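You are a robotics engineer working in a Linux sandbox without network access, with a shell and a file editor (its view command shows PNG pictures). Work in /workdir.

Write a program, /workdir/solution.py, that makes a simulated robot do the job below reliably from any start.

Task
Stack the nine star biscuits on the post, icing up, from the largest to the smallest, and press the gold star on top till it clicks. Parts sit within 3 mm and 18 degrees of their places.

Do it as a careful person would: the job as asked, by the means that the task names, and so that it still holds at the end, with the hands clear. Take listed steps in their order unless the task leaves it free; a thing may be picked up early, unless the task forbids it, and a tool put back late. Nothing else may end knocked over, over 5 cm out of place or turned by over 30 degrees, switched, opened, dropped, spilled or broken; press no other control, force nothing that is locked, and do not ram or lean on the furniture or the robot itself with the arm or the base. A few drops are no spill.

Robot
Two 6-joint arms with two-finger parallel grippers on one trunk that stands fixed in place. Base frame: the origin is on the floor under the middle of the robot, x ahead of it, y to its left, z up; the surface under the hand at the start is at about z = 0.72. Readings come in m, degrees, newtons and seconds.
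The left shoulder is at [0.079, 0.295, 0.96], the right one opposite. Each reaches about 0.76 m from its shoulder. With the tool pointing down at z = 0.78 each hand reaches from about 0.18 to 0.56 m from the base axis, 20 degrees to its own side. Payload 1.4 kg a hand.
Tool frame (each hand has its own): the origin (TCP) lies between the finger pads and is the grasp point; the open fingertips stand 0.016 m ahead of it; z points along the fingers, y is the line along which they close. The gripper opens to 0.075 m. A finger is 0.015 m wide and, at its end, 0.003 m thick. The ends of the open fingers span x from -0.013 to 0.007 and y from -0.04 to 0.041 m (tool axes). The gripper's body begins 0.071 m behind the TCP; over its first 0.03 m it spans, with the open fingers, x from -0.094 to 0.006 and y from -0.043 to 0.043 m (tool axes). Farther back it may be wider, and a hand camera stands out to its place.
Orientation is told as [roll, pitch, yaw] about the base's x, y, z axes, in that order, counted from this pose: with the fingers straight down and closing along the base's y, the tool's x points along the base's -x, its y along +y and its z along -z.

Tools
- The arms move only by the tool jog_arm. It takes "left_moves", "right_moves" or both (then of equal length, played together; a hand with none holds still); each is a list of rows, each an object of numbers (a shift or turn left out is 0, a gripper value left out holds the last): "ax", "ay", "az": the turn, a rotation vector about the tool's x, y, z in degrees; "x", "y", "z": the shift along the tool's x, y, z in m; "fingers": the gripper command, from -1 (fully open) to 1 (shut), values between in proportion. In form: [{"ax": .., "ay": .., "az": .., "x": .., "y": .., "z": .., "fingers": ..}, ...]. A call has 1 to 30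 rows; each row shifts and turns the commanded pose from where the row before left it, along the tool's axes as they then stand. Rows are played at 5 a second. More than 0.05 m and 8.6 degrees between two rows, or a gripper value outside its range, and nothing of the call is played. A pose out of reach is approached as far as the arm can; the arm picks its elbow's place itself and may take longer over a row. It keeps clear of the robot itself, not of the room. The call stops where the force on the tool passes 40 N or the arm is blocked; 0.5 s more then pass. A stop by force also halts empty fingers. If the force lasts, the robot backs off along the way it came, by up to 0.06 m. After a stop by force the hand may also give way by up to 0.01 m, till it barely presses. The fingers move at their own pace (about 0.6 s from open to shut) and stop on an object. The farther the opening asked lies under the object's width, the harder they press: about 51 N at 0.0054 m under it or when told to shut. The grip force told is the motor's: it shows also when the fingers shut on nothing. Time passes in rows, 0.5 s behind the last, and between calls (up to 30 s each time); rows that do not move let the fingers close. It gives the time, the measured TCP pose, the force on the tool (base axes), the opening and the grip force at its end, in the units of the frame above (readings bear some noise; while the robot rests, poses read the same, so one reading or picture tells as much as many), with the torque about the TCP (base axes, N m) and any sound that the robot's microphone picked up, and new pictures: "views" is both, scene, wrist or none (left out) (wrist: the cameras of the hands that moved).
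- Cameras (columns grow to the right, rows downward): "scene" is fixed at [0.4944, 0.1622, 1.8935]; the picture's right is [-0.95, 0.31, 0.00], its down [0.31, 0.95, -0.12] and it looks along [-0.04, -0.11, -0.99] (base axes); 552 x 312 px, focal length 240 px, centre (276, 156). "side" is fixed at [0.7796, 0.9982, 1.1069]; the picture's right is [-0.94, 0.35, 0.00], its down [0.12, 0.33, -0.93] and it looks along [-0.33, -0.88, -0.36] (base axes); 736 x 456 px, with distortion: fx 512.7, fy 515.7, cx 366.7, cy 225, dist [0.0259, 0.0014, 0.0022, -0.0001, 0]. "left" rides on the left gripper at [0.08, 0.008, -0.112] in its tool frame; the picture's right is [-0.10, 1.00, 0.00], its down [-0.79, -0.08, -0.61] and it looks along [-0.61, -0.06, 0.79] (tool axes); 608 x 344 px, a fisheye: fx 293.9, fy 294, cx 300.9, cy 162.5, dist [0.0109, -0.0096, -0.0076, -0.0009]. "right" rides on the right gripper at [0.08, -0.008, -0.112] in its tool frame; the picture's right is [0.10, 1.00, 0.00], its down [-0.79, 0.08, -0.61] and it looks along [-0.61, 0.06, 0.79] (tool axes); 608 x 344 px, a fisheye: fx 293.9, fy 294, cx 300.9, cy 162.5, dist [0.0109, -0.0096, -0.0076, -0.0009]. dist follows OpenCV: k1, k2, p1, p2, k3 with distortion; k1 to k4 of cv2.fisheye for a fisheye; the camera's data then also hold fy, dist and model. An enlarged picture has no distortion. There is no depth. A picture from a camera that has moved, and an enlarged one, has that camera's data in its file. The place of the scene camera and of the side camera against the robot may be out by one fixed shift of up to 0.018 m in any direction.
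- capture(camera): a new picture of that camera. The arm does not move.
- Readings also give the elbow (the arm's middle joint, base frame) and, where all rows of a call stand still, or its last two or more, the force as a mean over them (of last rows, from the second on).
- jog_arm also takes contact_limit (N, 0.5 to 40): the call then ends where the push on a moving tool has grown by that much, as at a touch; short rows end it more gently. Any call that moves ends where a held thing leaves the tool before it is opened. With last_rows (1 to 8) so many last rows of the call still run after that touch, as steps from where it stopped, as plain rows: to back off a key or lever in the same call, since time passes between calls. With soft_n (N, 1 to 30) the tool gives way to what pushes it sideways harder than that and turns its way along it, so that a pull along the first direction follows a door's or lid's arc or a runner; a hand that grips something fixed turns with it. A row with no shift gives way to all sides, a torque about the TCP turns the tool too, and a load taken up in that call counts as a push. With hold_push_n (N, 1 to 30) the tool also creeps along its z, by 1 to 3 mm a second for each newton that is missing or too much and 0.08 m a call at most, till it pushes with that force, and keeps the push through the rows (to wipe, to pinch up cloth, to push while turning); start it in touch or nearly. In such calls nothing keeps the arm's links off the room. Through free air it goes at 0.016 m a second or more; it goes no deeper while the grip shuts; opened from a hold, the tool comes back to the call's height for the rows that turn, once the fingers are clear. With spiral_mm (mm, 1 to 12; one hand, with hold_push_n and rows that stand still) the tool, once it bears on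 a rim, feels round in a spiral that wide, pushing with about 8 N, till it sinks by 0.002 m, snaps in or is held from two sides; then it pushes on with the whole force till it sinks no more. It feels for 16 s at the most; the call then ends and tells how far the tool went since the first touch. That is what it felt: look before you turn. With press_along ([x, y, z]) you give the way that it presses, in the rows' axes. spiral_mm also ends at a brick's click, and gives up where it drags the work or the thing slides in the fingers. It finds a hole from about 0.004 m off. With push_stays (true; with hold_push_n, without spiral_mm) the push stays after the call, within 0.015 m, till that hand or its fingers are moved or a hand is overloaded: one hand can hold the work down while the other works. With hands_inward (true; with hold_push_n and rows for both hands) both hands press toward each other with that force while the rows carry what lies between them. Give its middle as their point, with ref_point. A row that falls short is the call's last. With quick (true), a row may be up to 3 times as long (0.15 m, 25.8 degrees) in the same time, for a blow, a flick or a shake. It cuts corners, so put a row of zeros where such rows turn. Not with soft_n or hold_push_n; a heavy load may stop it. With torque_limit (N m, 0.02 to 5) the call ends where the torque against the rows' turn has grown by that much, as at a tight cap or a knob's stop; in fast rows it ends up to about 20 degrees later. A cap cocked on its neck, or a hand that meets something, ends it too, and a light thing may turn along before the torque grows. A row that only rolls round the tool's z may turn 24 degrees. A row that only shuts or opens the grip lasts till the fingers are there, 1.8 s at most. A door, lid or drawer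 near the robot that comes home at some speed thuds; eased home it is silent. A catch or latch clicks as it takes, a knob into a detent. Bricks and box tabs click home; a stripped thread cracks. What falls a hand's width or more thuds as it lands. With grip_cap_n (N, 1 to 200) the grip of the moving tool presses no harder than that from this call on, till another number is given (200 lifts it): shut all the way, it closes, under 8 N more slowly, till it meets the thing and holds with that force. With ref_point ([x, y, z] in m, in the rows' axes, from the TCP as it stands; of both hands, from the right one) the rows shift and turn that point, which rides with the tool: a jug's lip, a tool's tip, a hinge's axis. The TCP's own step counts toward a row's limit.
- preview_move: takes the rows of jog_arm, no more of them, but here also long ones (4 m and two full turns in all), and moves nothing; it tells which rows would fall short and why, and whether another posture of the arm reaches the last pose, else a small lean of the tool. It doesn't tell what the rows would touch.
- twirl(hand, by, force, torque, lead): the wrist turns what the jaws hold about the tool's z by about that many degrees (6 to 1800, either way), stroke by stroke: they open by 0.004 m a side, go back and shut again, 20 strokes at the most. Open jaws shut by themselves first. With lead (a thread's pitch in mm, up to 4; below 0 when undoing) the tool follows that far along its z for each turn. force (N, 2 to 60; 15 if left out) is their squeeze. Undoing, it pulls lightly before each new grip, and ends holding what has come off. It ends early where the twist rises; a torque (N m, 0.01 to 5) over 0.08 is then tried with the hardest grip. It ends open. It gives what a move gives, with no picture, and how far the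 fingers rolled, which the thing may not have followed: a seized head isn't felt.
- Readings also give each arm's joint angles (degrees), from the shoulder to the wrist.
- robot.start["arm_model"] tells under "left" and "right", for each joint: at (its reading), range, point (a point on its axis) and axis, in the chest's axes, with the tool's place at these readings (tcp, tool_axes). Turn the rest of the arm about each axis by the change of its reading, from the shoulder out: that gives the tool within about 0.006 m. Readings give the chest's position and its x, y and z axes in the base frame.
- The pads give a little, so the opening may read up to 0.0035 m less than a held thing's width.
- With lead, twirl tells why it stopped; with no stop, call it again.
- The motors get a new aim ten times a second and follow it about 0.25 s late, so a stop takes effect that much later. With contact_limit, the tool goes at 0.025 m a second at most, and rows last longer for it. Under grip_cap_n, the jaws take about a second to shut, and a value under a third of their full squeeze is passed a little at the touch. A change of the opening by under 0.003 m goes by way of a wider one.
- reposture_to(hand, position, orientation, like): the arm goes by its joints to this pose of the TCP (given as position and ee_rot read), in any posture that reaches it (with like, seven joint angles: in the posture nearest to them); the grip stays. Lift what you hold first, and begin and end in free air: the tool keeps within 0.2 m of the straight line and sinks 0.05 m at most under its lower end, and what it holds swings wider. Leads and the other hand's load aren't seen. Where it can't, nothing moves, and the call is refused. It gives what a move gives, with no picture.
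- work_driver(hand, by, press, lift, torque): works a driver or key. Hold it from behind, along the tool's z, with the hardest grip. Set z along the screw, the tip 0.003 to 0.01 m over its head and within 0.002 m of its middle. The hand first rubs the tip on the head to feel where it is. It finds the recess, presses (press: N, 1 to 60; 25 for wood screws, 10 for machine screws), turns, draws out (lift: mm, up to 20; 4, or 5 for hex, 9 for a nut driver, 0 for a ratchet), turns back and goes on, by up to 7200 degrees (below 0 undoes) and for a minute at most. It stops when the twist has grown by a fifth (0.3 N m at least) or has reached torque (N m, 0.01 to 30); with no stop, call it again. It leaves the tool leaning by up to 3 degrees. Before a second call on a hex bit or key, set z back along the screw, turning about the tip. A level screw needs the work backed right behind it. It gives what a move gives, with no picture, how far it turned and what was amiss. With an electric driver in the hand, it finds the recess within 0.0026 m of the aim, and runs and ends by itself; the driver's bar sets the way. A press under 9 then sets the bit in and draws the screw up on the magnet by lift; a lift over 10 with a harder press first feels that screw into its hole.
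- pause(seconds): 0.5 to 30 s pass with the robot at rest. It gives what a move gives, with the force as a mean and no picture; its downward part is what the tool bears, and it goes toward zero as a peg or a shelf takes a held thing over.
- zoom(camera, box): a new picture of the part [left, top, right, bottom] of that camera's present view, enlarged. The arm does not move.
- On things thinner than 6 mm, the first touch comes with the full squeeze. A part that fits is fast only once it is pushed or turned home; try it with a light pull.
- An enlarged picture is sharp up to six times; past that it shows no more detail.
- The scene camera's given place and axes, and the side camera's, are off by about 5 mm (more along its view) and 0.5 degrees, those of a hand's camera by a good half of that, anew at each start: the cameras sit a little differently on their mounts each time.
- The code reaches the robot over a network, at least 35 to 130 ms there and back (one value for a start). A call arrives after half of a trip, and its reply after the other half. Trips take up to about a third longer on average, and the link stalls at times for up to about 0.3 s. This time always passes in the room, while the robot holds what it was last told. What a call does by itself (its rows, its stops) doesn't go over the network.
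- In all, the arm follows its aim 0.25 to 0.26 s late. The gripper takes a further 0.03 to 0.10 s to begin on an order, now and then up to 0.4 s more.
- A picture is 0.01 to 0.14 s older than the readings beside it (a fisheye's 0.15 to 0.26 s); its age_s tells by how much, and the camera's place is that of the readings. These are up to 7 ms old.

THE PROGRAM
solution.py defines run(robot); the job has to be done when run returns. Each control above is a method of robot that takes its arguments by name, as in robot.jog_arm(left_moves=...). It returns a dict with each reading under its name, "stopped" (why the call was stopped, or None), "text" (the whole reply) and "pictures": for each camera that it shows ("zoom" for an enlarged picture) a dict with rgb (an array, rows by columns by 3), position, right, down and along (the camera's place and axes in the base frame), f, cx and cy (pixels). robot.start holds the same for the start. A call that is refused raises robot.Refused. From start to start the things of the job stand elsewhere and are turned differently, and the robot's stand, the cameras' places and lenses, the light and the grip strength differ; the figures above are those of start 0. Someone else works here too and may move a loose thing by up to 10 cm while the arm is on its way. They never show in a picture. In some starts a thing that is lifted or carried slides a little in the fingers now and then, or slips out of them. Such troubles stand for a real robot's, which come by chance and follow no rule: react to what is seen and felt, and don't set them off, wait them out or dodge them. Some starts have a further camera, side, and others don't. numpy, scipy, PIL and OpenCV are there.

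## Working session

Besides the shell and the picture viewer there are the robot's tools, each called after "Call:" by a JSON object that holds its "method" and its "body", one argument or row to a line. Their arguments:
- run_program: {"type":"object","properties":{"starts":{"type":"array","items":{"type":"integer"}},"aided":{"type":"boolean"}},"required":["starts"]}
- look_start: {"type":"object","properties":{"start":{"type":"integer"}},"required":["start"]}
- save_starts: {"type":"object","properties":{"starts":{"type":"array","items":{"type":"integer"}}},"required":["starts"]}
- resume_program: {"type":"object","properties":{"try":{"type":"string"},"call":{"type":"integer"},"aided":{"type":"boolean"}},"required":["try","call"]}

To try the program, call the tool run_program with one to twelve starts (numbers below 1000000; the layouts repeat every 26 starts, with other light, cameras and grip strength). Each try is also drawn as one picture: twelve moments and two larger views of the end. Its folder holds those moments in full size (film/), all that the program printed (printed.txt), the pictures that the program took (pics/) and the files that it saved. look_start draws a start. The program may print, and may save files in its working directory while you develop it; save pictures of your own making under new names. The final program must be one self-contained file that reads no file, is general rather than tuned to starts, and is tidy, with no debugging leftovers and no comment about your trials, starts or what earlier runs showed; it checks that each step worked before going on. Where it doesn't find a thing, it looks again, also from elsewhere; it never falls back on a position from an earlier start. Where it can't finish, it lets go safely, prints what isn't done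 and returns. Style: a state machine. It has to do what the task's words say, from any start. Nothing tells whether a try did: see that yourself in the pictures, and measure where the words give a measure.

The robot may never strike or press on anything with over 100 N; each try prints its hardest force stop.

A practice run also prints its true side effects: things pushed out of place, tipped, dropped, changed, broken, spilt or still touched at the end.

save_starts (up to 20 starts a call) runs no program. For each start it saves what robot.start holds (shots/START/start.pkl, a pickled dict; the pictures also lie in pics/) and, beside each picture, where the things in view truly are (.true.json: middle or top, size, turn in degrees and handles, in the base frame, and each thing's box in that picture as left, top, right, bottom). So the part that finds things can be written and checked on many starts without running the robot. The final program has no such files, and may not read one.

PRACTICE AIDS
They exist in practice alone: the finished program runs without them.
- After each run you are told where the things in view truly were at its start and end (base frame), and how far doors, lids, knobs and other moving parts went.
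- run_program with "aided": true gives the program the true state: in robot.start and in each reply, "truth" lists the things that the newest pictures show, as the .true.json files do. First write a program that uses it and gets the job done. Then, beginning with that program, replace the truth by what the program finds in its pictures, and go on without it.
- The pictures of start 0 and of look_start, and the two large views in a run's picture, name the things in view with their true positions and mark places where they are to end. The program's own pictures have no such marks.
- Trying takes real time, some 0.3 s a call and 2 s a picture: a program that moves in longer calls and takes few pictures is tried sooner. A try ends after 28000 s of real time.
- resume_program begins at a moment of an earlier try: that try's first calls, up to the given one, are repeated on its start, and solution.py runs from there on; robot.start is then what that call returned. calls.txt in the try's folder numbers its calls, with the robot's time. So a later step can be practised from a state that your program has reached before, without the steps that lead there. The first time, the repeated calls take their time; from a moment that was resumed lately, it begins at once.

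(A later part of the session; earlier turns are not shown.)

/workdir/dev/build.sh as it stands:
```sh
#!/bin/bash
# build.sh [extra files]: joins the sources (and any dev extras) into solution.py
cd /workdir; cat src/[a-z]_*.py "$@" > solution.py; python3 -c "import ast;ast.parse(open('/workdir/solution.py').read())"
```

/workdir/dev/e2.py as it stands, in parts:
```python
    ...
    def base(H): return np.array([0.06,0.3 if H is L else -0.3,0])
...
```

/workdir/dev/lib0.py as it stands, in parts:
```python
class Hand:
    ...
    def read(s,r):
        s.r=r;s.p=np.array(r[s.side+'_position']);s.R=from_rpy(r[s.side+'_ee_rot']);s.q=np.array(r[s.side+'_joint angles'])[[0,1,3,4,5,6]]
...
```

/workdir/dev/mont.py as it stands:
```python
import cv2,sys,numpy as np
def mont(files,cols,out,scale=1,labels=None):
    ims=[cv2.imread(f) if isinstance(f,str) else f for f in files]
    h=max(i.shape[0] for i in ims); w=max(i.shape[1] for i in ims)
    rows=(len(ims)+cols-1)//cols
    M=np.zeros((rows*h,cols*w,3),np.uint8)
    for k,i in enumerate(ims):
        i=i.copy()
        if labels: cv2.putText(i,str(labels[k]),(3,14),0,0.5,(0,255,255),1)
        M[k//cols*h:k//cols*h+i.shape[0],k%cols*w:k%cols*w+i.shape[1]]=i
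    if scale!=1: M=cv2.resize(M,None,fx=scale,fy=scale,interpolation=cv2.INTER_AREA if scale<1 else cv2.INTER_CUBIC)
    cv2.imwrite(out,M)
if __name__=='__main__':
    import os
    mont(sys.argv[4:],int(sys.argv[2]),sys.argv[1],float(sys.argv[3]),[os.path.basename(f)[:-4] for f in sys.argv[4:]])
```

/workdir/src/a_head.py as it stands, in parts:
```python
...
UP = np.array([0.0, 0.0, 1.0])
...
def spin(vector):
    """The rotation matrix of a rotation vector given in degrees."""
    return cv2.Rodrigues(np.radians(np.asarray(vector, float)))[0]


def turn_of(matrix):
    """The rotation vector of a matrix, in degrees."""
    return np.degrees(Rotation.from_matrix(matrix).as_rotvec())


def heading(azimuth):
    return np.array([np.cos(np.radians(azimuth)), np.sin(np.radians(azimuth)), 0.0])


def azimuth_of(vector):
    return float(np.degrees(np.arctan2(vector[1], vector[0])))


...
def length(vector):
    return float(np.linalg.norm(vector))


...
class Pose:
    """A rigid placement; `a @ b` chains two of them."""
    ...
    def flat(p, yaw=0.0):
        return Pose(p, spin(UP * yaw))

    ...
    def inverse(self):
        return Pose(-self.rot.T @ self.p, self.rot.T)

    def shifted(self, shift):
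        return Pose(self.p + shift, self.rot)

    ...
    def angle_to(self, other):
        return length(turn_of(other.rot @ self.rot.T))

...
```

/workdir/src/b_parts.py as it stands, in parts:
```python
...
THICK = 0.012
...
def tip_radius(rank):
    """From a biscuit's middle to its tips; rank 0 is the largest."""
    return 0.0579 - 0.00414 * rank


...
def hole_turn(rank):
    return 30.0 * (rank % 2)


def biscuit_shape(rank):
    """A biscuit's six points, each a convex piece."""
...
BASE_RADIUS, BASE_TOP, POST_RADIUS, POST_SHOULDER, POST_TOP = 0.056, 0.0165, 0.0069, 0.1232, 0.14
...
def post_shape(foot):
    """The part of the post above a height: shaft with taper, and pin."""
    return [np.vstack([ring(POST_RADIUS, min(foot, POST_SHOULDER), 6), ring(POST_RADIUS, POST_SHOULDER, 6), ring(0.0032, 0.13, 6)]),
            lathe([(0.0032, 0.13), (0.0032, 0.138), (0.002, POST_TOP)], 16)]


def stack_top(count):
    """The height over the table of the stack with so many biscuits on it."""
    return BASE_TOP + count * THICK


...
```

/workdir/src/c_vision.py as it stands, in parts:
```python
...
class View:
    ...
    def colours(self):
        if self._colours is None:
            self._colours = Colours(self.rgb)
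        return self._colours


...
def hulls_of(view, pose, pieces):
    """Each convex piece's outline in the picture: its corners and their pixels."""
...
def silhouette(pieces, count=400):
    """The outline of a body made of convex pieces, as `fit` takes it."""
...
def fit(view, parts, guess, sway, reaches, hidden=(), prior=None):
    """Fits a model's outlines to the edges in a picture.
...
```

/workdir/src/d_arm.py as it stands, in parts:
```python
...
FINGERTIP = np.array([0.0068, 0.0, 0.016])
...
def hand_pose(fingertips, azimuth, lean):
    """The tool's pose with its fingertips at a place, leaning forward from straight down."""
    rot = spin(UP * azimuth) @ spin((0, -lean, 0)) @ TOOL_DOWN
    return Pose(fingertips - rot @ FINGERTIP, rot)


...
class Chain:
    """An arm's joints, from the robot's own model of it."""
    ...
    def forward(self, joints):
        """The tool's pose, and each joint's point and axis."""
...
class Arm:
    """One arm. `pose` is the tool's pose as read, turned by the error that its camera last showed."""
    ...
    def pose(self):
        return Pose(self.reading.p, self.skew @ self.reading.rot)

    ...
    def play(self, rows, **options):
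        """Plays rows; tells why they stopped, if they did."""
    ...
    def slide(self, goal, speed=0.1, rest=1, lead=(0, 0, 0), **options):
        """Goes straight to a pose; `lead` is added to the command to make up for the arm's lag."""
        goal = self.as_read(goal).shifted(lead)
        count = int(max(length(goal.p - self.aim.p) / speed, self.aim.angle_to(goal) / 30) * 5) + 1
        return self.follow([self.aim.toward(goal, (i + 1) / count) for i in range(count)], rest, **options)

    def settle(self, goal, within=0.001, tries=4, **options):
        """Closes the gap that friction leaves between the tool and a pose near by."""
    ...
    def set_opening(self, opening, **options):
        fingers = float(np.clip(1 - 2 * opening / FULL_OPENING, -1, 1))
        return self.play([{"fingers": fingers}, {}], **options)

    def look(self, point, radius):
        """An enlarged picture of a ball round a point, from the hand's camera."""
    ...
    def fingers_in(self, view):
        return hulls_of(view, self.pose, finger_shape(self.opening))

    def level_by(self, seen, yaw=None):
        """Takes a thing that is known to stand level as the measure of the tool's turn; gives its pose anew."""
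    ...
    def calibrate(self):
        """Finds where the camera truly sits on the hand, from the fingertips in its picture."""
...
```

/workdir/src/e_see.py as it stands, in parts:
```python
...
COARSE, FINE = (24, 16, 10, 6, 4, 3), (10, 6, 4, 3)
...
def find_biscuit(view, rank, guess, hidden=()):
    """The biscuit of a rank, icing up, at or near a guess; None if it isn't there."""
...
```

```bash
cd /workdir; cat > dev/e9.py <<'E'

np.set_printoptions(precision=1,suppress=True,linewidth=200)
def see(a,k,bis):
    v=a.look(bis.p,0.07);f=find_biscuit(v,k,bis,a.fingers_in(v));return a.level_by(f.pose)
def rel(a,b):
    d=a.inverse()@b;return f'{d.p*1000} {turn_of(d.rot)}'
def trial(robot,a,k,b,lean,depth,hold):
    bis=Pose.flat([*b['centre'][:2],b['foot_top_z'][1]],b['yaw'])
    want=azimuth_of(bis.p-a.chain.shoulder);off=30
    d=0.866*tip_radius(k)-0.001;w=tip_radius(k)+0.0029
    wide=min(0.075,w+0.012)
    a.slide(Pose(a.pose.p*[1,1,0]+UP*0.9,a.pose.rot),0.15,0);a.set_opening(wide)
    a.slide(hand_pose(bis.p*[1,1,0]+UP*0.9-0.02*heading(want),want,max(30,lean-10)),0.2,0)
    a.slide(hand_pose(bis.p+UP*0.05-0.02*heading(want),want,30),0.2,2)
    bis=see(a,k,bis)
    def az(): return bis.yaw+off+60*round((want-bis.yaw-off)/60)
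    def tip(): return Pose.flat(bis.p,az()).inverse()(a.pose(FINGERTIP))*1000
    g=hand_pose(bis.p-d*heading(az())+UP*0.012,az(),lean);a.slide(g,0.1);a.settle(g);bis=see(a,k,bis)
    g=hand_pose(bis.p-d*heading(az())-UP*depth,az(),lean);a.slide(g,0.03,lead=a.aim.p-a.reading.p);a.settle(g,0.0008,5)
    out=[];t0=tip();state=[w+0.0015]
    def ramp(force,step):
        while state[0]>w-0.004:
            t=a.reply['t'];a.set_opening(state[0]);gf=a.reply[a.side+'_finger_force']
            out.append(f"{state[0]*1000:.1f}>{a.opening*1000:.1f}:{gf}N({a.reply['t']-t:.1f}s)")
            state[0]-=step
            if a.reply.get('heard'): out.append('BROKE');return False
            if gf>=force: return True
    ok=ramp(hold,0.0003)
    if ok: bis=see(a,k,bis)
    print(k,lean,'tip',t0,'->',tip(),*out);out.clear()
    if ok:
        held=a.pose.inverse()@bis;here=a.pose
        for dz in (0.015,0.04):
            a.slide(here.shifted(UP*dz),0.05,3,lead=a.aim.p-a.reading.p)
            v=a.look(a.pose(held.p),0.07);f=find_biscuit(v,k,a.pose@held,a.fingers_in(v))
            print('    lifted',a.opening,a.reply[a.side+'_finger_force'],rel(a.pose@held,f.pose) if f else None,'rise',round((a.pose.p-here.p)[2]*1000),a.reply.get('heard'))
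        a.slide(here,0.03,2);a.settle(here,0.002,2)
        ramp(30,0.0003);print('   ',*out)
    a.set_opening(min(0.075,a.opening+0.012))
def run(robot):
    T=robot.start['truth'];B=sorted([t for t in T if 'iced' in t['name']],key=lambda t:-max(t['size'][:2]))
    L,R=Arm(robot,'left'),Arm(robot,'right')
    for a in (L,R):
        a.slide(hand_pose(np.array([0.50,0.3*a.sign,0.95]),0,55),0.2,2);m=a.mount.p;a.calibrate()
    for a,k,*rest in ((R,0,40,0.010,4),(R,3,40,0.010,4),(R,7,40,0.010,3),(L,2,40,0.010,4),(L,6,40,0.010,3),(R,8,40,0.010,3)):
        try: trial(robot,a,k,B[k],*rest)
        except AttributeError as e: print(k,'not found');a.set_opening(0.075)
E
dev/build.sh dev/e9.py
```

```text
(no output)
```

Call:
{"method": "run_program", "body": {
  "starts": [1],
  "aided": true
}}

```text
start 1: the program ran to its end; ended at 170 s after 145 calls; force stops 0; side effects: star biscuit1 broken; star biscuit3 broken; star biscuit4 broken; star biscuit7 broken; star biscuit8 broken; star biscuit9 broken; picture: runs/016_start1/film.png
truly, at the start (base frame, m): iced star biscuit middle [0.557, -0.151, 0.73], turned -72.0 degrees; iced star biscuit middle [0.325, 0.44, 0.73], turned -9.0 degrees; iced star biscuit middle [0.482, 0.269, 0.73], turned -49.0 degrees; iced star biscuit middle [0.561, -0.319, 0.73], turned 8.0 degrees; iced star biscuit middle [0.239, -0.338, 0.726], turned 147.0 degrees; iced star biscuit middle [0.359, 0.312, 0.73], turned -45.0 degrees; iced star biscuit middle [0.446, 0.391, 0.73], turned -42.0 degrees; iced star biscuit middle [0.456, -0.241, 0.73], turned -69.0 degrees; iced star biscuit middle [0.567, -0.015, 0.726], turned 95.0 degrees; gold star finial middle [0.723, -0.191, 0.743], turned -172.0 degrees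; baking sheet middle [0.406, 0.344, 0.724], turned -68.0 degrees; biscuit tree stand middle [0.47, 0.03, 0.79], turned -90.0 degrees; baking sheet middle [0.518, -0.265, 0.724], turned -91.0 degrees
truly, at the end (base frame, m): iced star biscuit middle [-3.35, 4.8, -59.994], turned -71.0 degrees; iced star biscuit middle [0.325, 0.44, 0.73], turned -9.0 degrees; iced star biscuit middle [0.482, 0.269, 0.73], turned -49.0 degrees; iced star biscuit middle [-0.35, 4.8, -59.994], turned 9.0 degrees; iced star biscuit middle [0.239, -0.338, 0.726], turned 147.0 degrees; iced star biscuit middle [0.359, 0.312, 0.73], turned -45.0 degrees; iced star biscuit middle [0.447, 0.391, 0.73], turned -43.0 degrees; iced star biscuit middle [3.65, 4.8, -59.994], turned -69.0 degrees; iced star biscuit middle [0.569, -0.014, 0.726], turned 94.0 degrees; gold star finial middle [0.723, -0.191, 0.743], turned -172.0 degrees; baking sheet middle [0.406, 0.344, 0.724], turned -68.0 degrees; biscuit tree stand middle [0.47, 0.03, 0.79], turned -90.0 degrees; baking sheet middle [0.518, -0.265, 0.724], turned -91.0 degrees
0 40 tip [-49.8  -0.1 -10.9] -> [-49.1   0.3 -10.5] 62.3>62.0:0.0N(1.2s) 62.0>62.0:0.0N(1.0s) 61.7>62.0:0.2N(1.0s) 61.4>62.0:0.0N(1.0s) 61.1>62.0:0.0N(1.0s) 60.8>62.0:0.3N(1.0s) 60.5>60.8:2.8N(1.7s) 60.2>60.8:2.5N(1.0s) 59.9>59.5:0.0N(1.0s) BROKE
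3 40 tip [-39.4  -0.  -11.1] -> [-36.3   3.   -8.3] 49.9>49.7:0.2N(1.2s) 49.6>49.7:0.1N(1.0s) 49.3>49.7:0.0N(1.0s) 49.0>49.7:0.1N(1.0s) 48.7>48.5:1.3N(1.5s) 48.4>48.5:1.0N(1.0s) 48.1>48.5:1.8N(5.8s) 47.8>48.5:1.7N(1.0s) 47.5>48.0:0.0N(1.5s) BROKE
7 40 tip [-23.7   0.7  -9.9] -> [-25.1  -0.8 -10.8] 33.3>33.0:0.0N(1.2s) 33.0>33.0:0.0N(1.0s) 32.7>33.0:0.1N(1.0s) 32.4>33.0:0.0N(1.0s) 32.1>33.0:0.1N(1.0s) 31.8>33.0:0.1N(1.0s) 31.5>31.7:3.1N(1.5s)
    lifted 0.0317 2.5 [0.3 0.3 0.1] [0.  0.  0.5] rise 11 None
    lifted 0.0317 2.9 [ 0.3  1.1 -0.1] [0.4 0.2 0.6] rise 40 None
    31.2>31.7:2.9N(1.0s) 30.9>30.8:0.1N(1.1s) BROKE
2 40 tip [-41.8   0.3 -10.1] -> [-41.3  -0.1  -9.5] 54.0>54.0:0.0N(1.2s) 53.7>54.0:0.1N(1.0s) 53.4>54.0:0.2N(1.0s) 53.1>54.0:0.0N(1.0s) 52.8>53.0:0.0N(1.5s) 52.5>53.0:0.1N(1.0s) 52.2>53.0:0.0N(1.0s) 51.9>53.0:0.1N(1.0s) 51.6>52.3:5.0N(1.7s) BROKE
6 40 tip [-27.3   0.4  -9.5] -> [-26.2   2.1  -9.8] 37.5>37.3:0.1N(1.2s) 37.2>37.3:0.0N(1.0s) 36.9>37.3:0.0N(1.0s) 36.6>37.3:0.1N(1.0s) 36.3>36.1:1.3N(1.5s) 36.0>36.1:0.6N(1.0s) 35.7>38.4:0.0N(1.7s) BROKE
8 40 tip [-20.3  -0.6  -9.6] -> [-17.    0.6  -7.7] 29.2>28.9:0.1N(1.2s) 28.9>28.9:0.0N(1.0s) 28.6>28.9:0.1N(1.0s) 28.3>28.9:0.1N(1.0s) 28.0>28.9:0.0N(1.0s) 27.7>28.9:0.1N(1.0s) 27.4>27.7:2.7N(1.5s) 27.1>27.7:2.6N(1.0s) 26.8>27.7:3.2N(1.2s) BROKE
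```

```bash
cd /workdir; cat > dev/e10.py <<'E'

np.set_printoptions(precision=1,suppress=True,linewidth=200)
def see(a,k,bis):
    v=a.look(bis.p,0.07);f=find_biscuit(v,k,bis,a.fingers_in(v));return a.level_by(f.pose)
def rel(a,b):
    d=a.inverse()@b;return f'{d.p*1000} {turn_of(d.rot)}'
def trial(robot,a,k,b,*tests):
    bis=Pose.flat([*b['centre'][:2],b['foot_top_z'][1]],b['yaw'])
    want=azimuth_of(bis.p-a.chain.shoulder)
    a.slide(Pose(a.pose.p*[1,1,0]+UP*0.9,a.pose.rot),0.15,0)
    a.slide(hand_pose(bis.p*[1,1,0]+UP*0.9-0.02*heading(want),want,30),0.2,0)
    for kind,lean,depth,hold in tests:
        a.slide(hand_pose(bis.p+UP*0.04-0.02*heading(want),want,30),0.1,2)
        w=tip_radius(k)+0.00305;L=np.radians(lean)
        wide={'tips':w+0.012,'notch':1.12*tip_radius(k)+0.024,'hole':0}[kind];wide=min(wide,0.075);a.set_opening(wide,grip_cap_n=200)
        bis=see(a,k,bis)
        off={'tips':30,'notch':0,'hole':hole_turn(k)}[kind]
        d={'tips':0.866*tip_radius(k)-0.001,'notch':(0.015*np.cos(L)-depth*np.tan(L))/2,'hole':depth*(1/np.tan(L)-np.tan(L))/2}[kind]
        def az(): return bis.yaw+off+60*round((want-bis.yaw-off)/60)
        def tip(): return Pose.flat(bis.p,az()).inverse()(a.pose(FINGERTIP))*1000
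        g=hand_pose(bis.p-d*heading(az())+UP*0.010,az(),lean);a.slide(g,0.1);a.settle(g);bis=see(a,k,bis)
        g=hand_pose(bis.p-d*heading(az())-UP*depth,az(),lean);a.slide(g,0.03,lead=a.aim.p-a.reading.p);a.settle(g,0.0008,4)
        out=[];t0=tip()
        def log(): out.append(f"{a.opening*1000:.1f}:{a.reply[a.side+'_finger_force']}N {a.reply.get('heard') or ''}");return not a.reply.get('heard')
        if kind=='tips':
            for i in range(6):
                a.set_opening(w+0.004);a.set_opening(w-0.0001-0.00015*i);ok=log()
                if not ok or a.reply[a.side+'_finger_force']>hold: break
        elif kind=='notch': a.play([{"fingers":1},{},{}],grip_cap_n=hold);ok=log()
        else: a.set_opening(hold);a.play([{},{}]);ok=log()
        if ok: bis=see(a,k,bis)
        print(k,kind,lean,depth,'tip',t0,'->',tip(),*out);out.clear()
        if not ok: break
        held=a.pose.inverse()@bis;here=a.pose
        for dz in (0.012,0.04):
            a.slide(here.shifted(UP*dz),0.04,3,lead=a.aim.p-a.reading.p)
            v=a.look(a.pose(held.p),0.07);f=find_biscuit(v,k,a.pose@held,a.fingers_in(v))
            print('    lifted',a.opening,a.reply[a.side+'_finger_force'],rel(a.pose@held,f.pose) if f else None,'rise',round((a.pose.p-here.p)[2]*1000),a.reply.get('heard'))
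        if kind=='tips' and f and (a.pose@held).angle_to(f.pose)<8:
            for cap in (6,10,13,16,19):
                a.play([{"fingers":1},{},{}],grip_cap_n=cap)
                if not log(): break
            print('    in air',*out)
        a.slide(here.shifted(UP*0.012 if not f or length((a.pose@held).p-f.pose.p)>0.01 else 0),0.03,2)
        a.set_opening(wide,grip_cap_n=200)
def run(robot):
    T=robot.start['truth'];B=sorted([t for t in T if 'iced' in t['name']],key=lambda t:-max(t['size'][:2]))
    L,R=Arm(robot,'left'),Arm(robot,'right')
    for a in (L,R):
        a.slide(hand_pose(np.array([0.50,0.3*a.sign,0.95]),0,55),0.2,2);m=a.mount.p;a.calibrate()
    for a,k,*rest in ((R,0,('tips',40,0.010,2.2)),(R,3,('notch',22,0.0095,15),('notch',30,0.0105,15),('notch',38,0.011,15),('hole',45,0.005,0.012)),(R,7,('notch',14,0.007,12),('tips',40,0.010,2.2)),(L,2,('hole',40,0.005,0.075),('tips',40,0.010,2.2)),(L,6,('hole',48,0.005,0.009),('tips',40,0.010,2.2))):
        try: trial(robot,a,k,B[k],*rest)
        except AttributeError as e: print(k,'not found');a.set_opening(0.075)
E
dev/build.sh dev/e10.py
```

```text
(no output)
```

Call:
{"method": "run_program", "body": {
  "starts": [1],
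  "aided": true
}}

```text
start 1: the program ran to its end; ended at 266 s after 211 calls; force stops 0; side effects: star biscuit8 broken; star biscuit7 is still touched; bit~0/2 is still touched; picture: runs/017_start1/film.png
truly, at the start (base frame, m): iced star biscuit middle [0.557, -0.151, 0.73], turned -72.0 degrees; iced star biscuit middle [0.325, 0.44, 0.73], turned -9.0 degrees; iced star biscuit middle [0.482, 0.269, 0.73], turned -49.0 degrees; iced star biscuit middle [0.561, -0.319, 0.73], turned 8.0 degrees; iced star biscuit middle [0.239, -0.338, 0.726], turned 147.0 degrees; iced star biscuit middle [0.359, 0.312, 0.73], turned -45.0 degrees; iced star biscuit middle [0.446, 0.391, 0.73], turned -42.0 degrees; iced star biscuit middle [0.456, -0.241, 0.73], turned -69.0 degrees; iced star biscuit middle [0.567, -0.015, 0.726], turned 95.0 degrees; gold star finial middle [0.723, -0.191, 0.743], turned -172.0 degrees; baking sheet middle [0.406, 0.344, 0.724], turned -68.0 degrees; biscuit tree stand middle [0.47, 0.03, 0.79], turned -90.0 degrees; baking sheet middle [0.518, -0.265, 0.724], turned -91.0 degrees
truly, at the end (base frame, m): iced star biscuit middle [0.555, -0.151, 0.73], turned -72.0 degrees; iced star biscuit middle [0.325, 0.44, 0.73], turned -9.0 degrees; iced star biscuit middle [0.478, 0.269, 0.73], turned -49.0 degrees; iced star biscuit middle [0.573, -0.318, 0.73], turned 12.0 degrees; iced star biscuit middle [0.239, -0.338, 0.726], turned 147.0 degrees; iced star biscuit middle [0.359, 0.312, 0.73], turned -45.0 degrees; iced star biscuit middle [0.45, 0.391, 0.73], turned -41.0 degrees; iced star biscuit middle [3.65, 4.8, -59.994], turned -71.0 degrees; iced star biscuit middle [0.567, -0.015, 0.726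], turned 95.0 degrees; gold star finial middle [0.723, -0.191, 0.743], turned -172.0 degrees; baking sheet middle [0.406, 0.344, 0.724], turned -68.0 degrees; baking sheet middle [0.518, -0.265, 0.724], turned -91.0 degrees; biscuit tree stand middle [0.47, 0.03, 0.79], turned -90.0 degrees
0 tips 40 0.01 tip [-50.2  -0.3 -11.2] -> [-50.4  -0.2 -10.8] 61.2:1.5N  60.8:3.2N 
    lifted 0.0608 2.7 [-0.1 -0.1 -3.1] [-3.6 -0.   0. ] rise 8 None
    lifted 0.061 3.7 None rise 37 None
3 notch 22 0.0095 tip [ -5.5   0.1 -10.9] -> [ -4.7  -0.3 -10.4] 63.3:11.5N 
    lifted 0.062 12.3 [ 0.2  0.  -2.6] [-0.1 -6.5 -0. ] rise 7 None
    lifted 0.0617 10.7 [ 0.3 -0.  -3.5] [ -0.1 -12.    0.1] rise 38 None
3 notch 30 0.0105 tip [ -3.   -0.6 -10.6] -> [-3.7 -0.2 -9.9] 63.4:11.3N 
    lifted 0.0625 13.8 [ 0.3  0.  -1.2] [ 0.  -5.8 -0. ] rise 6 None
    lifted 0.051 0.2 [ -1.5  -0.  -35.9] [ 0.2 -0.4  0. ] rise 36 None
3 notch 38 0.011 tip [ -1.9  -0.3 -11.3] -> [-0.9 -0.4 -2.7] 54.0:1.1N 
    lifted 0.042 0.0 [-1.4  2.7 -4.2] [-0.1  1.3  0.4] rise 3 None
    lifted 0.0003 0.0 [  5.6   4.6 -35.8] [ 0.2 -0.2  0.2] rise 34 None
3 hole 45 0.005 tip [ 0.2 -0.2 -5.2] -> [-1.9 -0.3 -3.6] 6.8:0.1N 
    lifted 0.0068 0.1 [-0.3 -0.2  0. ] [-0.1 -0.  -0. ] rise 2 None
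    lifted 0.0068 0.0 [-0.2 -0.1 -0. ] [-0.1 -0.1  0.1] rise 39 None
7 notch 14 0.007 tip [-5.9 -0.3 -6.9] -> [-6.4 -0.3 -6.3] 44.1:11.3N 
    lifted 0.0439 10.4 [ 0.1 -0.1 -0.6] [ 3.4  2.1 -0. ] rise 10 None
    lifted 0.0441 11.0 [ 0.1 -0.1 -0.6] [ 3.5  2.1 -0. ] rise 39 None
7 tips 40 0.01 tip [-24.3   0.1 -10.5] -> [-24.2  -0.4 -10.8] 32.1:0.4N  32.2:0.3N  31.9:3.1N 
    lifted 0.0319 3.4 [ 0.   0.6 -0.2] [0.  0.  0.1] rise 8 None
    lifted 0.0319 3.4 [ 0.   1.5 -0.3] [0.4 0.2 0.2] rise 39 None
    in air 15.3:0.0N crash
2 hole 40 0.005 tip [-1.2 -0.2 -5.1] -> [-1.6  0.3 -3.8] 7.0:0.1N 
    lifted 0.007 0.0 [ 0.  -0.  -0.1] [ 0.   0.1 -0.1] rise 5 None
    lifted 0.0072 0.1 [-0.  -0.1 -0. ] [ 0.1  0.1 -0.2] rise 40 None
2 tips 40 0.01 tip [-42.2  -0.2 -10.3] -> [-42.    0.3 -10.6] 52.8:0.6N  52.9:0.5N  52.6:3.6N 
    lifted 0.0525 3.4 None rise 9 None
    lifted 0.0525 3.3 None rise 38 None
6 not found
```

```bash
cd /workdir; cat > dev/e11.py <<'E'

np.set_printoptions(precision=1,suppress=True,linewidth=200)
def see(a,k,bis):
    v=a.look(bis.p,0.07);f=find_biscuit(v,k,bis,a.fingers_in(v));return a.level_by(f.pose)
def rel(a,b):
    d=a.inverse()@b;return f'{d.p*1000} {turn_of(d.rot)}'
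def stack(robot,a,k,b,S,lean=40,depth=0.005):
    bis=Pose.flat([*b['centre'][:2],b['foot_top_z'][1]],b['yaw'])
    want=azimuth_of(bis.p-a.chain.shoulder)
    a.slide(hand_pose(bis.p*[1,1,0]+UP*0.9-0.02*heading(want),want,35),0.2,0);a.set_opening(0)
    a.slide(hand_pose(bis.p+UP*0.04-0.02*heading(want),want,30),0.1,2)
    L=np.radians(lean);bis=see(a,k,bis);off=hole_turn(k);d=depth*(1/np.tan(L)-np.tan(L))/2
    def az(): return bis.yaw+off+60*round((want-bis.yaw-off)/60)
    g=hand_pose(bis.p-d*heading(az())+UP*0.010,az(),lean);a.slide(g,0.1);a.settle(g);bis=see(a,k,bis)
    g=hand_pose(bis.p-d*heading(az())-UP*depth,az(),lean);a.slide(g,0.03,lead=a.aim.p-a.reading.p);a.settle(g,0.0008,4)
    a.set_opening(0.014);bis=see(a,k,bis);held=a.pose.inverse()@Pose(bis.p,spin(UP*(az()-bis.yaw-off))@bis.rot)
    a.slide(a.pose.shifted(UP*0.03),0.05,0);a.slide(Pose(a.pose.p*[1,1,0]+UP*0.91,a.pose.rot),0.15,0)
    paz=-30*a.sign;stand=Pose.flat(S,30)
    def over(z): return Pose.flat(stand.p+UP*z,paz-off)@held.inverse()
    g=over(POST_TOP+THICK+0.03).shifted(-0.07*heading(paz));a.slide(g,0.15,2)
    for i in range(2):
        v=a.look(stand(UP*0.1),0.1);hid=a.fingers_in(v)
        f=find_biscuit(v,k,a.pose@held,hid);print(k,'held',a.opening,rel(a.pose@held,f.pose));held=a.pose.inverse()@f.pose
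        hid+=hulls_of(v,f.pose,biscuit_shape(k))
        f=fit(v,[(silhouette(post_shape(stack_top(k)+0.01)),v.colours.baked)],stand,[.01]*3+[1,1,1],(60,40,*COARSE),hid)
        old=stand;stand=Pose.flat(f.pose(UP*0.13)-UP*0.13,30);print('   stand',round(f.share,2),f.points,(stand.p-old.p)*1000)
        g=over(POST_TOP+THICK+(0.03 if i==0 else 0.006));a.slide(g,0.06,1,lead=a.aim.p-a.reading.p);a.settle(g)
    g=over(POST_TOP+0.005);a.slide(g,0.02,1,lead=a.aim.p-a.reading.p);a.settle(g,tries=2)
    robot.zoom(camera='side',box=[230,120,390,270]);a.look(stand(UP*0.12),0.06)
    a.set_opening(0.002);h=a.reply.get('heard');a.play([{},{}]);print('   released',a.opening,h,a.reply.get('heard'))
    robot.zoom(camera='side',box=[230,120,390,270])
    a.slide(a.pose.shifted(UP*0.03-0.04*heading(paz)),0.1,0)
    a.slide(hand_pose(np.array([0.35,0.33*a.sign,0.92]),0,35),0.2,0)
def run(robot):
    T=robot.start['truth'];B=sorted([t for t in T if 'iced' in t['name']],key=lambda t:-max(t['size'][:2]))
    S=np.array([t for t in T if 'stand' in t['name']][0]['centre'])*[1,1,0]+UP*0.72
    L,R=Arm(robot,'left'),Arm(robot,'right')
    for a in (L,R):
        a.slide(hand_pose(np.array([0.50,0.3*a.sign,0.95]),0,55),0.2,2);m=a.mount.p;a.calibrate()
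    for a,k in ((R,0),(L,1),(L,2),(R,3)): stack(robot,a,k,B[k],S)
E
dev/build.sh dev/e11.py
```

```text
(no output)
```

Call:
{"method": "run_program", "body": {
  "starts": [1],
  "aided": true
}}

```text
start 1: the program ran to its end; ended at 185 s after 149 calls; force stops 0; side effects: none; picture: runs/018_start1/film.png
truly, at the start (base frame, m): iced star biscuit middle [0.557, -0.151, 0.73], turned -72.0 degrees; iced star biscuit middle [0.325, 0.44, 0.73], turned -9.0 degrees; iced star biscuit middle [0.482, 0.269, 0.73], turned -49.0 degrees; iced star biscuit middle [0.561, -0.319, 0.73], turned 8.0 degrees; iced star biscuit middle [0.239, -0.338, 0.726], turned 147.0 degrees; iced star biscuit middle [0.359, 0.312, 0.73], turned -45.0 degrees; iced star biscuit middle [0.446, 0.391, 0.73], turned -42.0 degrees; iced star biscuit middle [0.456, -0.241, 0.73], turned -69.0 degrees; iced star biscuit middle [0.567, -0.015, 0.726], turned 95.0 degrees; gold star finial middle [0.723, -0.191, 0.743], turned -172.0 degrees; baking sheet middle [0.406, 0.344, 0.724], turned -68.0 degrees; biscuit tree stand middle [0.47, 0.03, 0.79], turned -90.0 degrees; baking sheet middle [0.518, -0.265, 0.724], turned -91.0 degrees
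truly, at the end (base frame, m): iced star biscuit middle [0.467, 0.03, 0.742], turned -26.0 degrees; iced star biscuit middle [0.511, 0.143, 0.731], turned -102.0 degrees; iced star biscuit middle [0.579, 0.044, 0.726], turned -111.0 degrees; iced star biscuit middle [0.467, 0.03, 0.754], turned 30.0 degrees; iced star biscuit middle [0.239, -0.338, 0.726], turned 147.0 degrees; iced star biscuit middle [0.359, 0.312, 0.73], turned -45.0 degrees; iced star biscuit middle [0.446, 0.391, 0.73], turned -42.0 degrees; iced star biscuit middle [0.456, -0.241, 0.73], turned -69.0 degrees; iced star biscuit middle [0.572, -0.023, 0.726], turned 87.0 degrees; gold star finial middle [0.723, -0.191, 0.743], turned -172.0 degrees; baking sheet middle [0.406, 0.344, 0.724], turned -68.0 degrees; baking sheet middle [0.518, -0.265, 0.724], turned -91.0 degrees; biscuit tree stand middle [0.467, 0.03, 0.79], turned -88.0 degrees
0 held 0.0068 [-0.1 -0.  -0.1] [-0.2  0.   0.1]
   stand 0.9 138 [ 0.9 10.1 -8.4]
0 held 0.0068 [ 0.2  0.  -0.2] [-0.2 -0.1  0.2]
   stand 0.96 299 [-0.3 -6.8  9.6]
   released 0.0056 thud None
1 held 0.0068 [ 0.4  0.2 -0.3] [ 0.1 -0.  -0.1]
   stand 0.06 13 [-1.7  3.3 -0. ]
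1 held 0.0069 [ 0.4  0.2 -0.2] [ 0.1  0.  -0.1]
   stand 0.07 24 [-21.7  13.3   6. ]
   released 0.002 None None
2 held 0.007 [-0.2  0.  -0. ] [ 0.2 -0.1 -0.2]
   stand 0.13 13 [ 5.6 -4.9  8.7]
2 held 0.0072 [ 0.3  0.  -0.2] [ 0.2 -0.1 -0.2]
   stand 0.08 16 [11.6 -7.   3.5]
   released 0.002 None None
3 held 0.007 [ 0.2  0.1 -0.2] [-0.1 -0.3  0.3]
   stand 0.78 140 [ -2.5  10.8 -10.2]
3 held 0.007 [ 0.3  0.2 -0.2] [-0.2 -0.2  0.2]
   stand 0.73 198 [-0.5 -6.9 14.1]
   released 0.002 None None
```

```bash
cd /workdir; python3 - <<'E'
import glob,subprocess
f=sorted(glob.glob('/workdir/runs/018_start1/pics/*zoom.png'))[2:]
print(len(f))
g=[x for i,x in enumerate(f) if i%8>=3]
subprocess.run(['python3','dev/mont.py','dev/m.png','5','0.55']+g)
E
```

```text
32
```

View /workdir/dev/m.png

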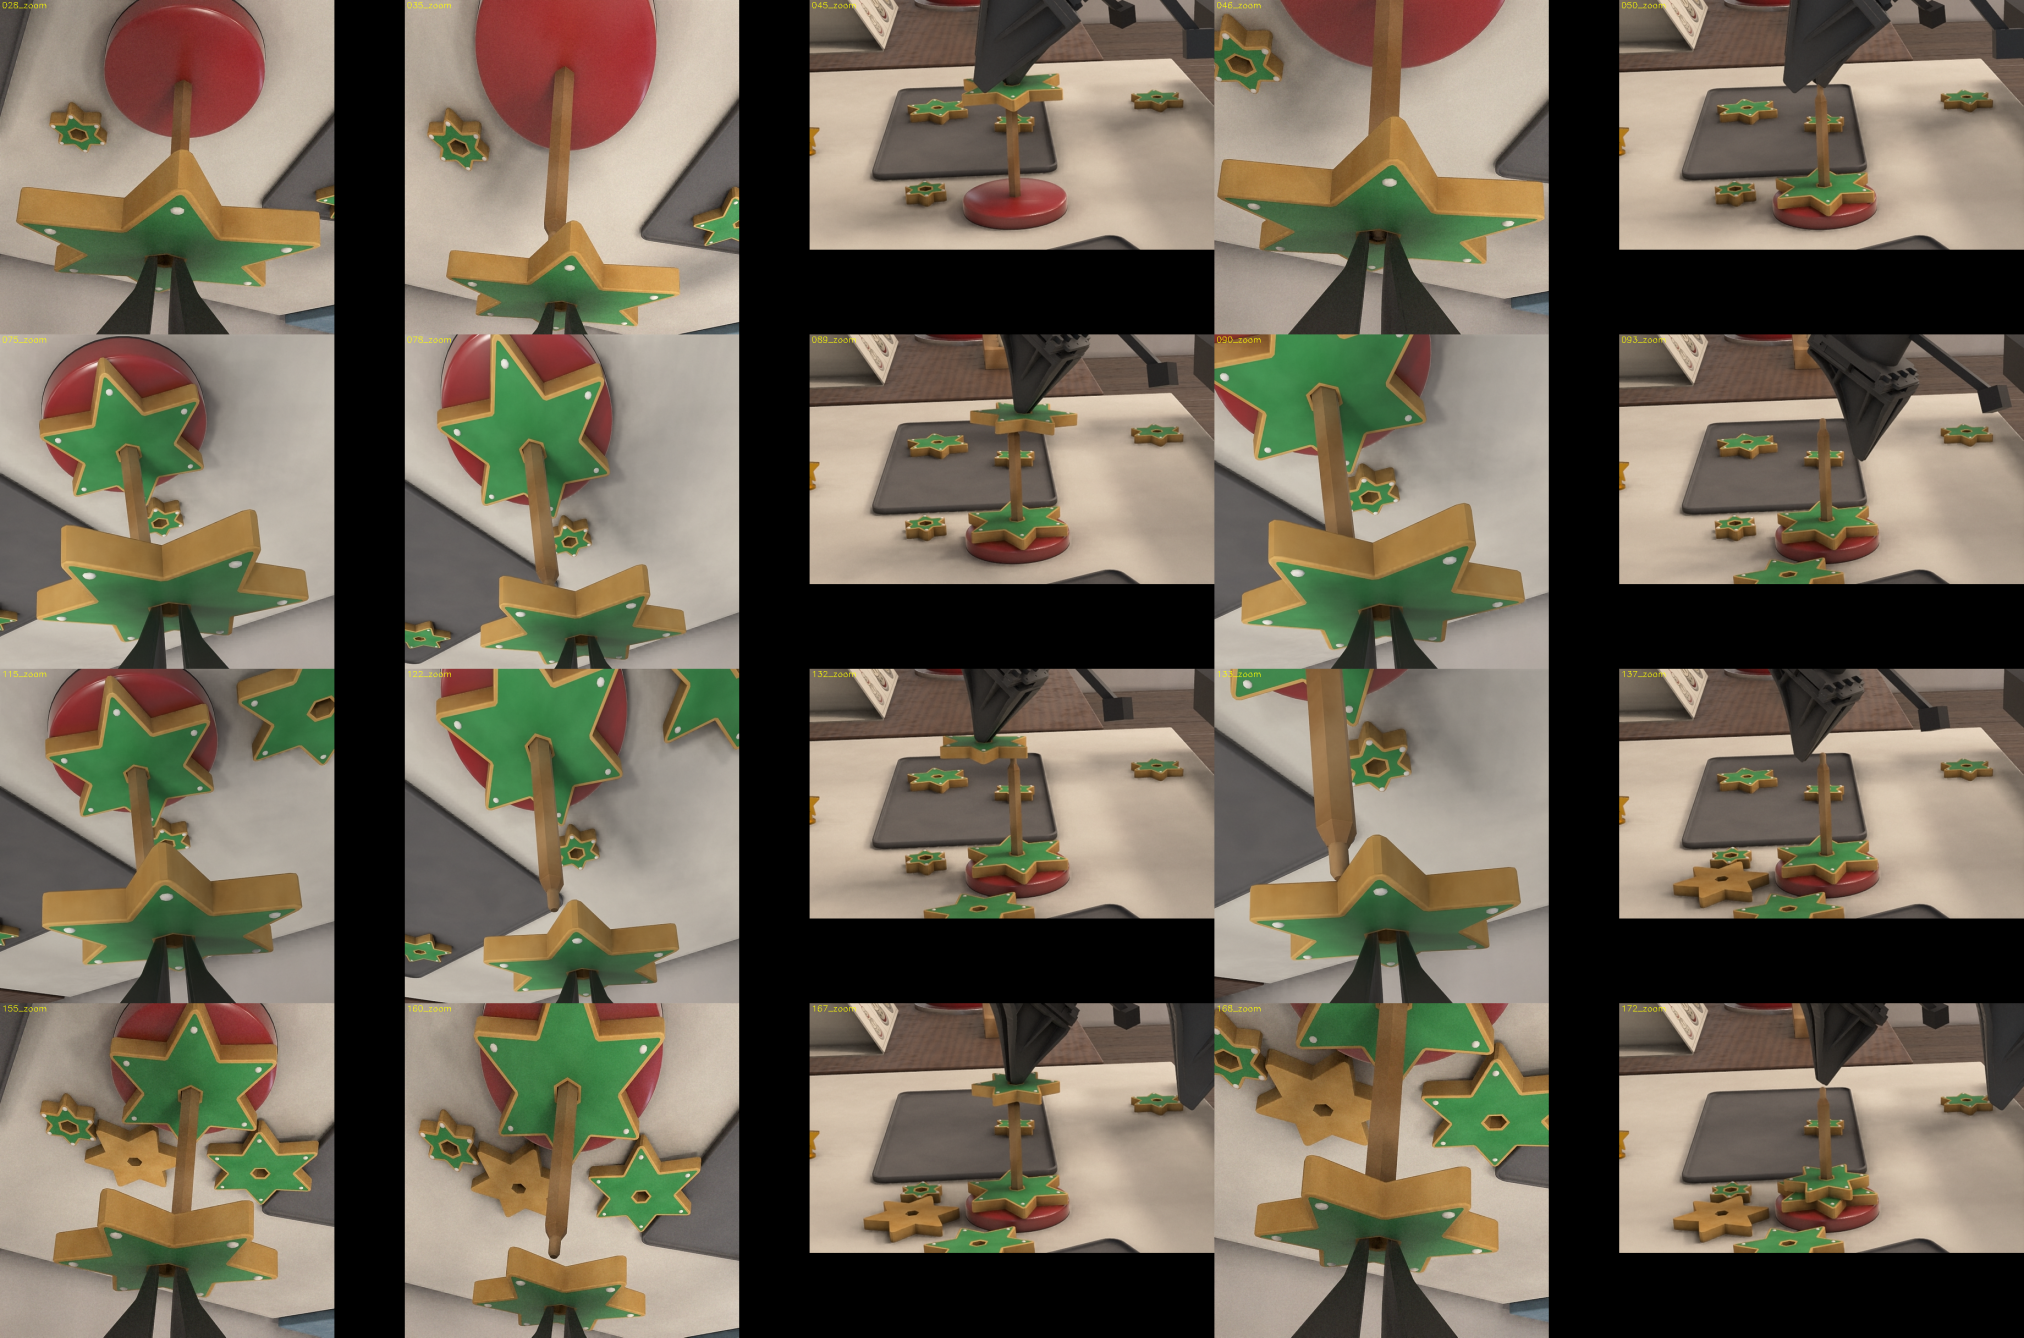

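```bash
cd /workdir; cat dev/cal.py dev/summ.py; cat > dev/base.py <<'E'
import glob,pickle,json,sys,time
for f in sorted(glob.glob('/workdir/src/[a-z]_*.py')): exec(compile(open(f).read(),f,'exec'))
from PIL import Image
np.set_printoptions(precision=1,suppress=True,linewidth=220)
def start(n): return pickle.load(open(f'/workdir/shots/{n}/start.pkl','rb'))
def truth(n):
    T={}
    for f in glob.glob(f'/workdir/shots/{n}/pics/*.true.json'):
        d=json.load(open(f));d=d if isinstance(d,list) else d['things']
        for t in d: T[(t['name'],tuple(t['centre']))]=t
    T=list(T.values())
    B=sorted([t for t in T if 'iced' in t['name']],key=lambda t:-max(t['size'][:2]))
    one=lambda s:([t for t in T if s in t['name']]+[None])[0]
    return B,one('stand'),one('finial'),[t for t in T if 'sheet' in t['name']]
E
python3 - <<'E'
exec(open('/workdir/dev/base.py').read())
s=start(1);c=Chain(s,'right')
print(c.low,c.high,c.zero,c.straight)
p,pts,ax=c.forward(c.zero);print(p.inverse()(pts)*1000);print(ax@p.rot)
for n in range(26):
    B,S,F,H=truth(n);print(n,len(B),S and S['centre'],F and (F['centre'],F['yaw'],F['size']),len(H))
E
```

```text
import pickle,sys
exec(''.join(open(f'/workdir/src/{n}.py').read() for n in('a_head','b_parts','c_vision')))
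from mont import mont
np.set_printoptions(precision=2,suppress=True,linewidth=200)
def draw(view,items,s=1):
    im=cv2.resize(view.rgb[...,::-1],None,fx=s,fy=s,interpolation=cv2.INTER_CUBIC)
    for o,pose,col in items:
        P,N=o(view,pose);u=view.project(pose(P))*s
        for a in u: cv2.circle(im,(int(a[0]),int(a[1])),0 if s==1 else 1,col,-1)
    return im
import json,pickle,glob,numpy as np
for s in range(26):
    d=pickle.load(open(f'shots/{s}/start.pkl','rb'))
    th={}
    for f in glob.glob(f'shots/{s}/pics/*.true.json'):
        for t in json.load(open(f))['things']:
            th[(t['name'],tuple(t['centre']))]=t
    print('==',s,list(d['pictures']),'L',d['left_position'],'R',d['right_position'], 'scene',d['pictures']['scene']['position'],d['pictures']['scene']['f'], d['pictures']['scene']['rgb'].shape, d['pictures']['left']['rgb'].shape,d['pictures']['left']['f'])
    b=sorted([t for t in th.values() if 'iced' in t['name']],key=lambda t:-max(t['size'][:2]))
    print('  ',' '.join(f"{max(t['size'][:2])*1000:.0f}:({t['centre'][0]:.2f},{t['centre'][1]:.2f},{t['foot_top_z'][0]:.3f}{',T%d'%t['tilt'] if t['tilt'] else ''})" for t in b))
    for t in th.values():
        if 'iced' not in t['name']: print('     ',t['name'],t['centre'],t['size'],t['yaw'],t['tilt'])
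[-148.  -88.    2.  -88.    2. -118.] [173. 118. 175.  88. 178. 118.] [-29.6   4.9  92.5  82.1  90.6 -29.5] 13.759195685072001
[[ 212.3  147.9   89.2]
 [ 194.8  137.6   48.4]
 [ 174.6  123.2 -214.4]
 [ -43.7   -0.5 -240.3]
 [ -78.3  -19.5 -166.4]
 [ -44.     0.  -131. ]]
[[-0.  -0.  -1. ]
 [-0.5  0.9 -0. ]
 [-0.5  0.9 -0. ]
 [-0.5  0.9 -0. ]
 [ 0.9  0.5 -0. ]
 [-0.   0.   1. ]]
0 9 [0.47, 0.08, 0.79] ([0.645, -0.346, 0.747], -88.0, [0.038, 0.022, 0.045]) 2
1 9 [0.47, 0.03, 0.79] ([0.723, -0.191, 0.743], -172.0, [0.038, 0.022, 0.045]) 2
2 9 [0.52, -0.07, 0.79] ([0.535, -0.448, 0.747], -31.0, [0.038, 0.022, 0.045]) 2
3 9 [0.47, -0.02, 0.79] ([0.684, -0.49, 0.743], 171.0, [0.038, 0.022, 0.045]) 2
4 9 [0.47, 0.08, 0.79] ([0.669, -0.365, 0.747], -8.0, [0.038, 0.022, 0.045]) 1
5 9 [0.47, 0.08, 0.79] ([0.737, -0.005, 0.743], -18.0, [0.038, 0.022, 0.045]) 2
6 9 [0.47, 0.08, 0.79] ([0.759, -0.331, 0.743], -136.0, [0.038, 0.022, 0.045]) 2
7 9 None ([0.661, -0.244, 0.743], 75.0, [0.038, 0.022, 0.045]) 2
8 9 [0.47, 0.13, 0.79] ([0.381, -0.144, 0.743], 87.0, [0.038, 0.022, 0.045]) 1
9 9 [0.47, -0.02, 0.79] ([0.774, -0.402, 0.743], 5.0, [0.038, 0.022, 0.045]) 2
10 9 [0.47, 0.08, 0.79] ([0.295, -0.1, 0.743], 66.0, [0.038, 0.022, 0.045]) 2
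11 9 [0.47, 0.13, 0.79] ([0.559, -0.413, 0.743], 136.0, [0.038, 0.022, 0.045]) 2
12 9 [0.47, 0.08, 0.79] ([0.347, -0.194, 0.743], -155.0, [0.038, 0.022, 0.045]) 1
13 9 [0.47, 0.08, 0.79] ([0.73, -0.307, 0.743], -41.0, [0.038, 0.022, 0.045]) 2
14 9 [0.47, 0.08, 0.79] ([0.583, -0.051, 0.747], -151.0, [0.038, 0.022, 0.045]) 2
15 9 [0.47, -0.02, 0.79] ([0.661, -0.53, 0.743], 18.0, [0.038, 0.022, 0.045]) 2
16 9 [0.47, -0.02, 0.79] ([0.744, -0.233, 0.743], -105.0, [0.038, 0.022, 0.045]) 2
17 9 [0.47, 0.08, 0.79] ([0.524, -0.448, 0.743], -178.0, [0.038, 0.022, 0.045]) 2
18 9 [0.47, 0.03, 0.79] ([0.308, -0.124, 0.743], 170.0, [0.038, 0.022, 0.045]) 2
19 9 [0.47, 0.08, 0.79] ([0.282, -0.218, 0.743], -54.0, [0.038, 0.022, 0.045]) 2
20 9 [0.47, 0.08, 0.79] ([0.625, -0.379, 0.743], 21.0, [0.038, 0.022, 0.045]) 1
21 9 [0.52, -0.02, 0.79] ([0.449, -0.33, 0.747], -17.0, [0.038, 0.022, 0.045]) 2
22 9 [0.47, 0.08, 0.79] ([0.317, -0.236, 0.743], -132.0, [0.038, 0.022, 0.045]) 2
23 9 [0.47, 0.08, 0.79] ([0.681, -0.275, 0.743], 128.0, [0.038, 0.022, 0.045]) 2
24 9 [0.47, 0.08, 0.79] ([0.605, -0.438, 0.743], -39.0, [0.038, 0.022, 0.045]) 2
25 9 [0.47, 0.08, 0.79] ([0.548, -0.46, 0.743], -36.0, [0.038, 0.022, 0.045]) 2
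```

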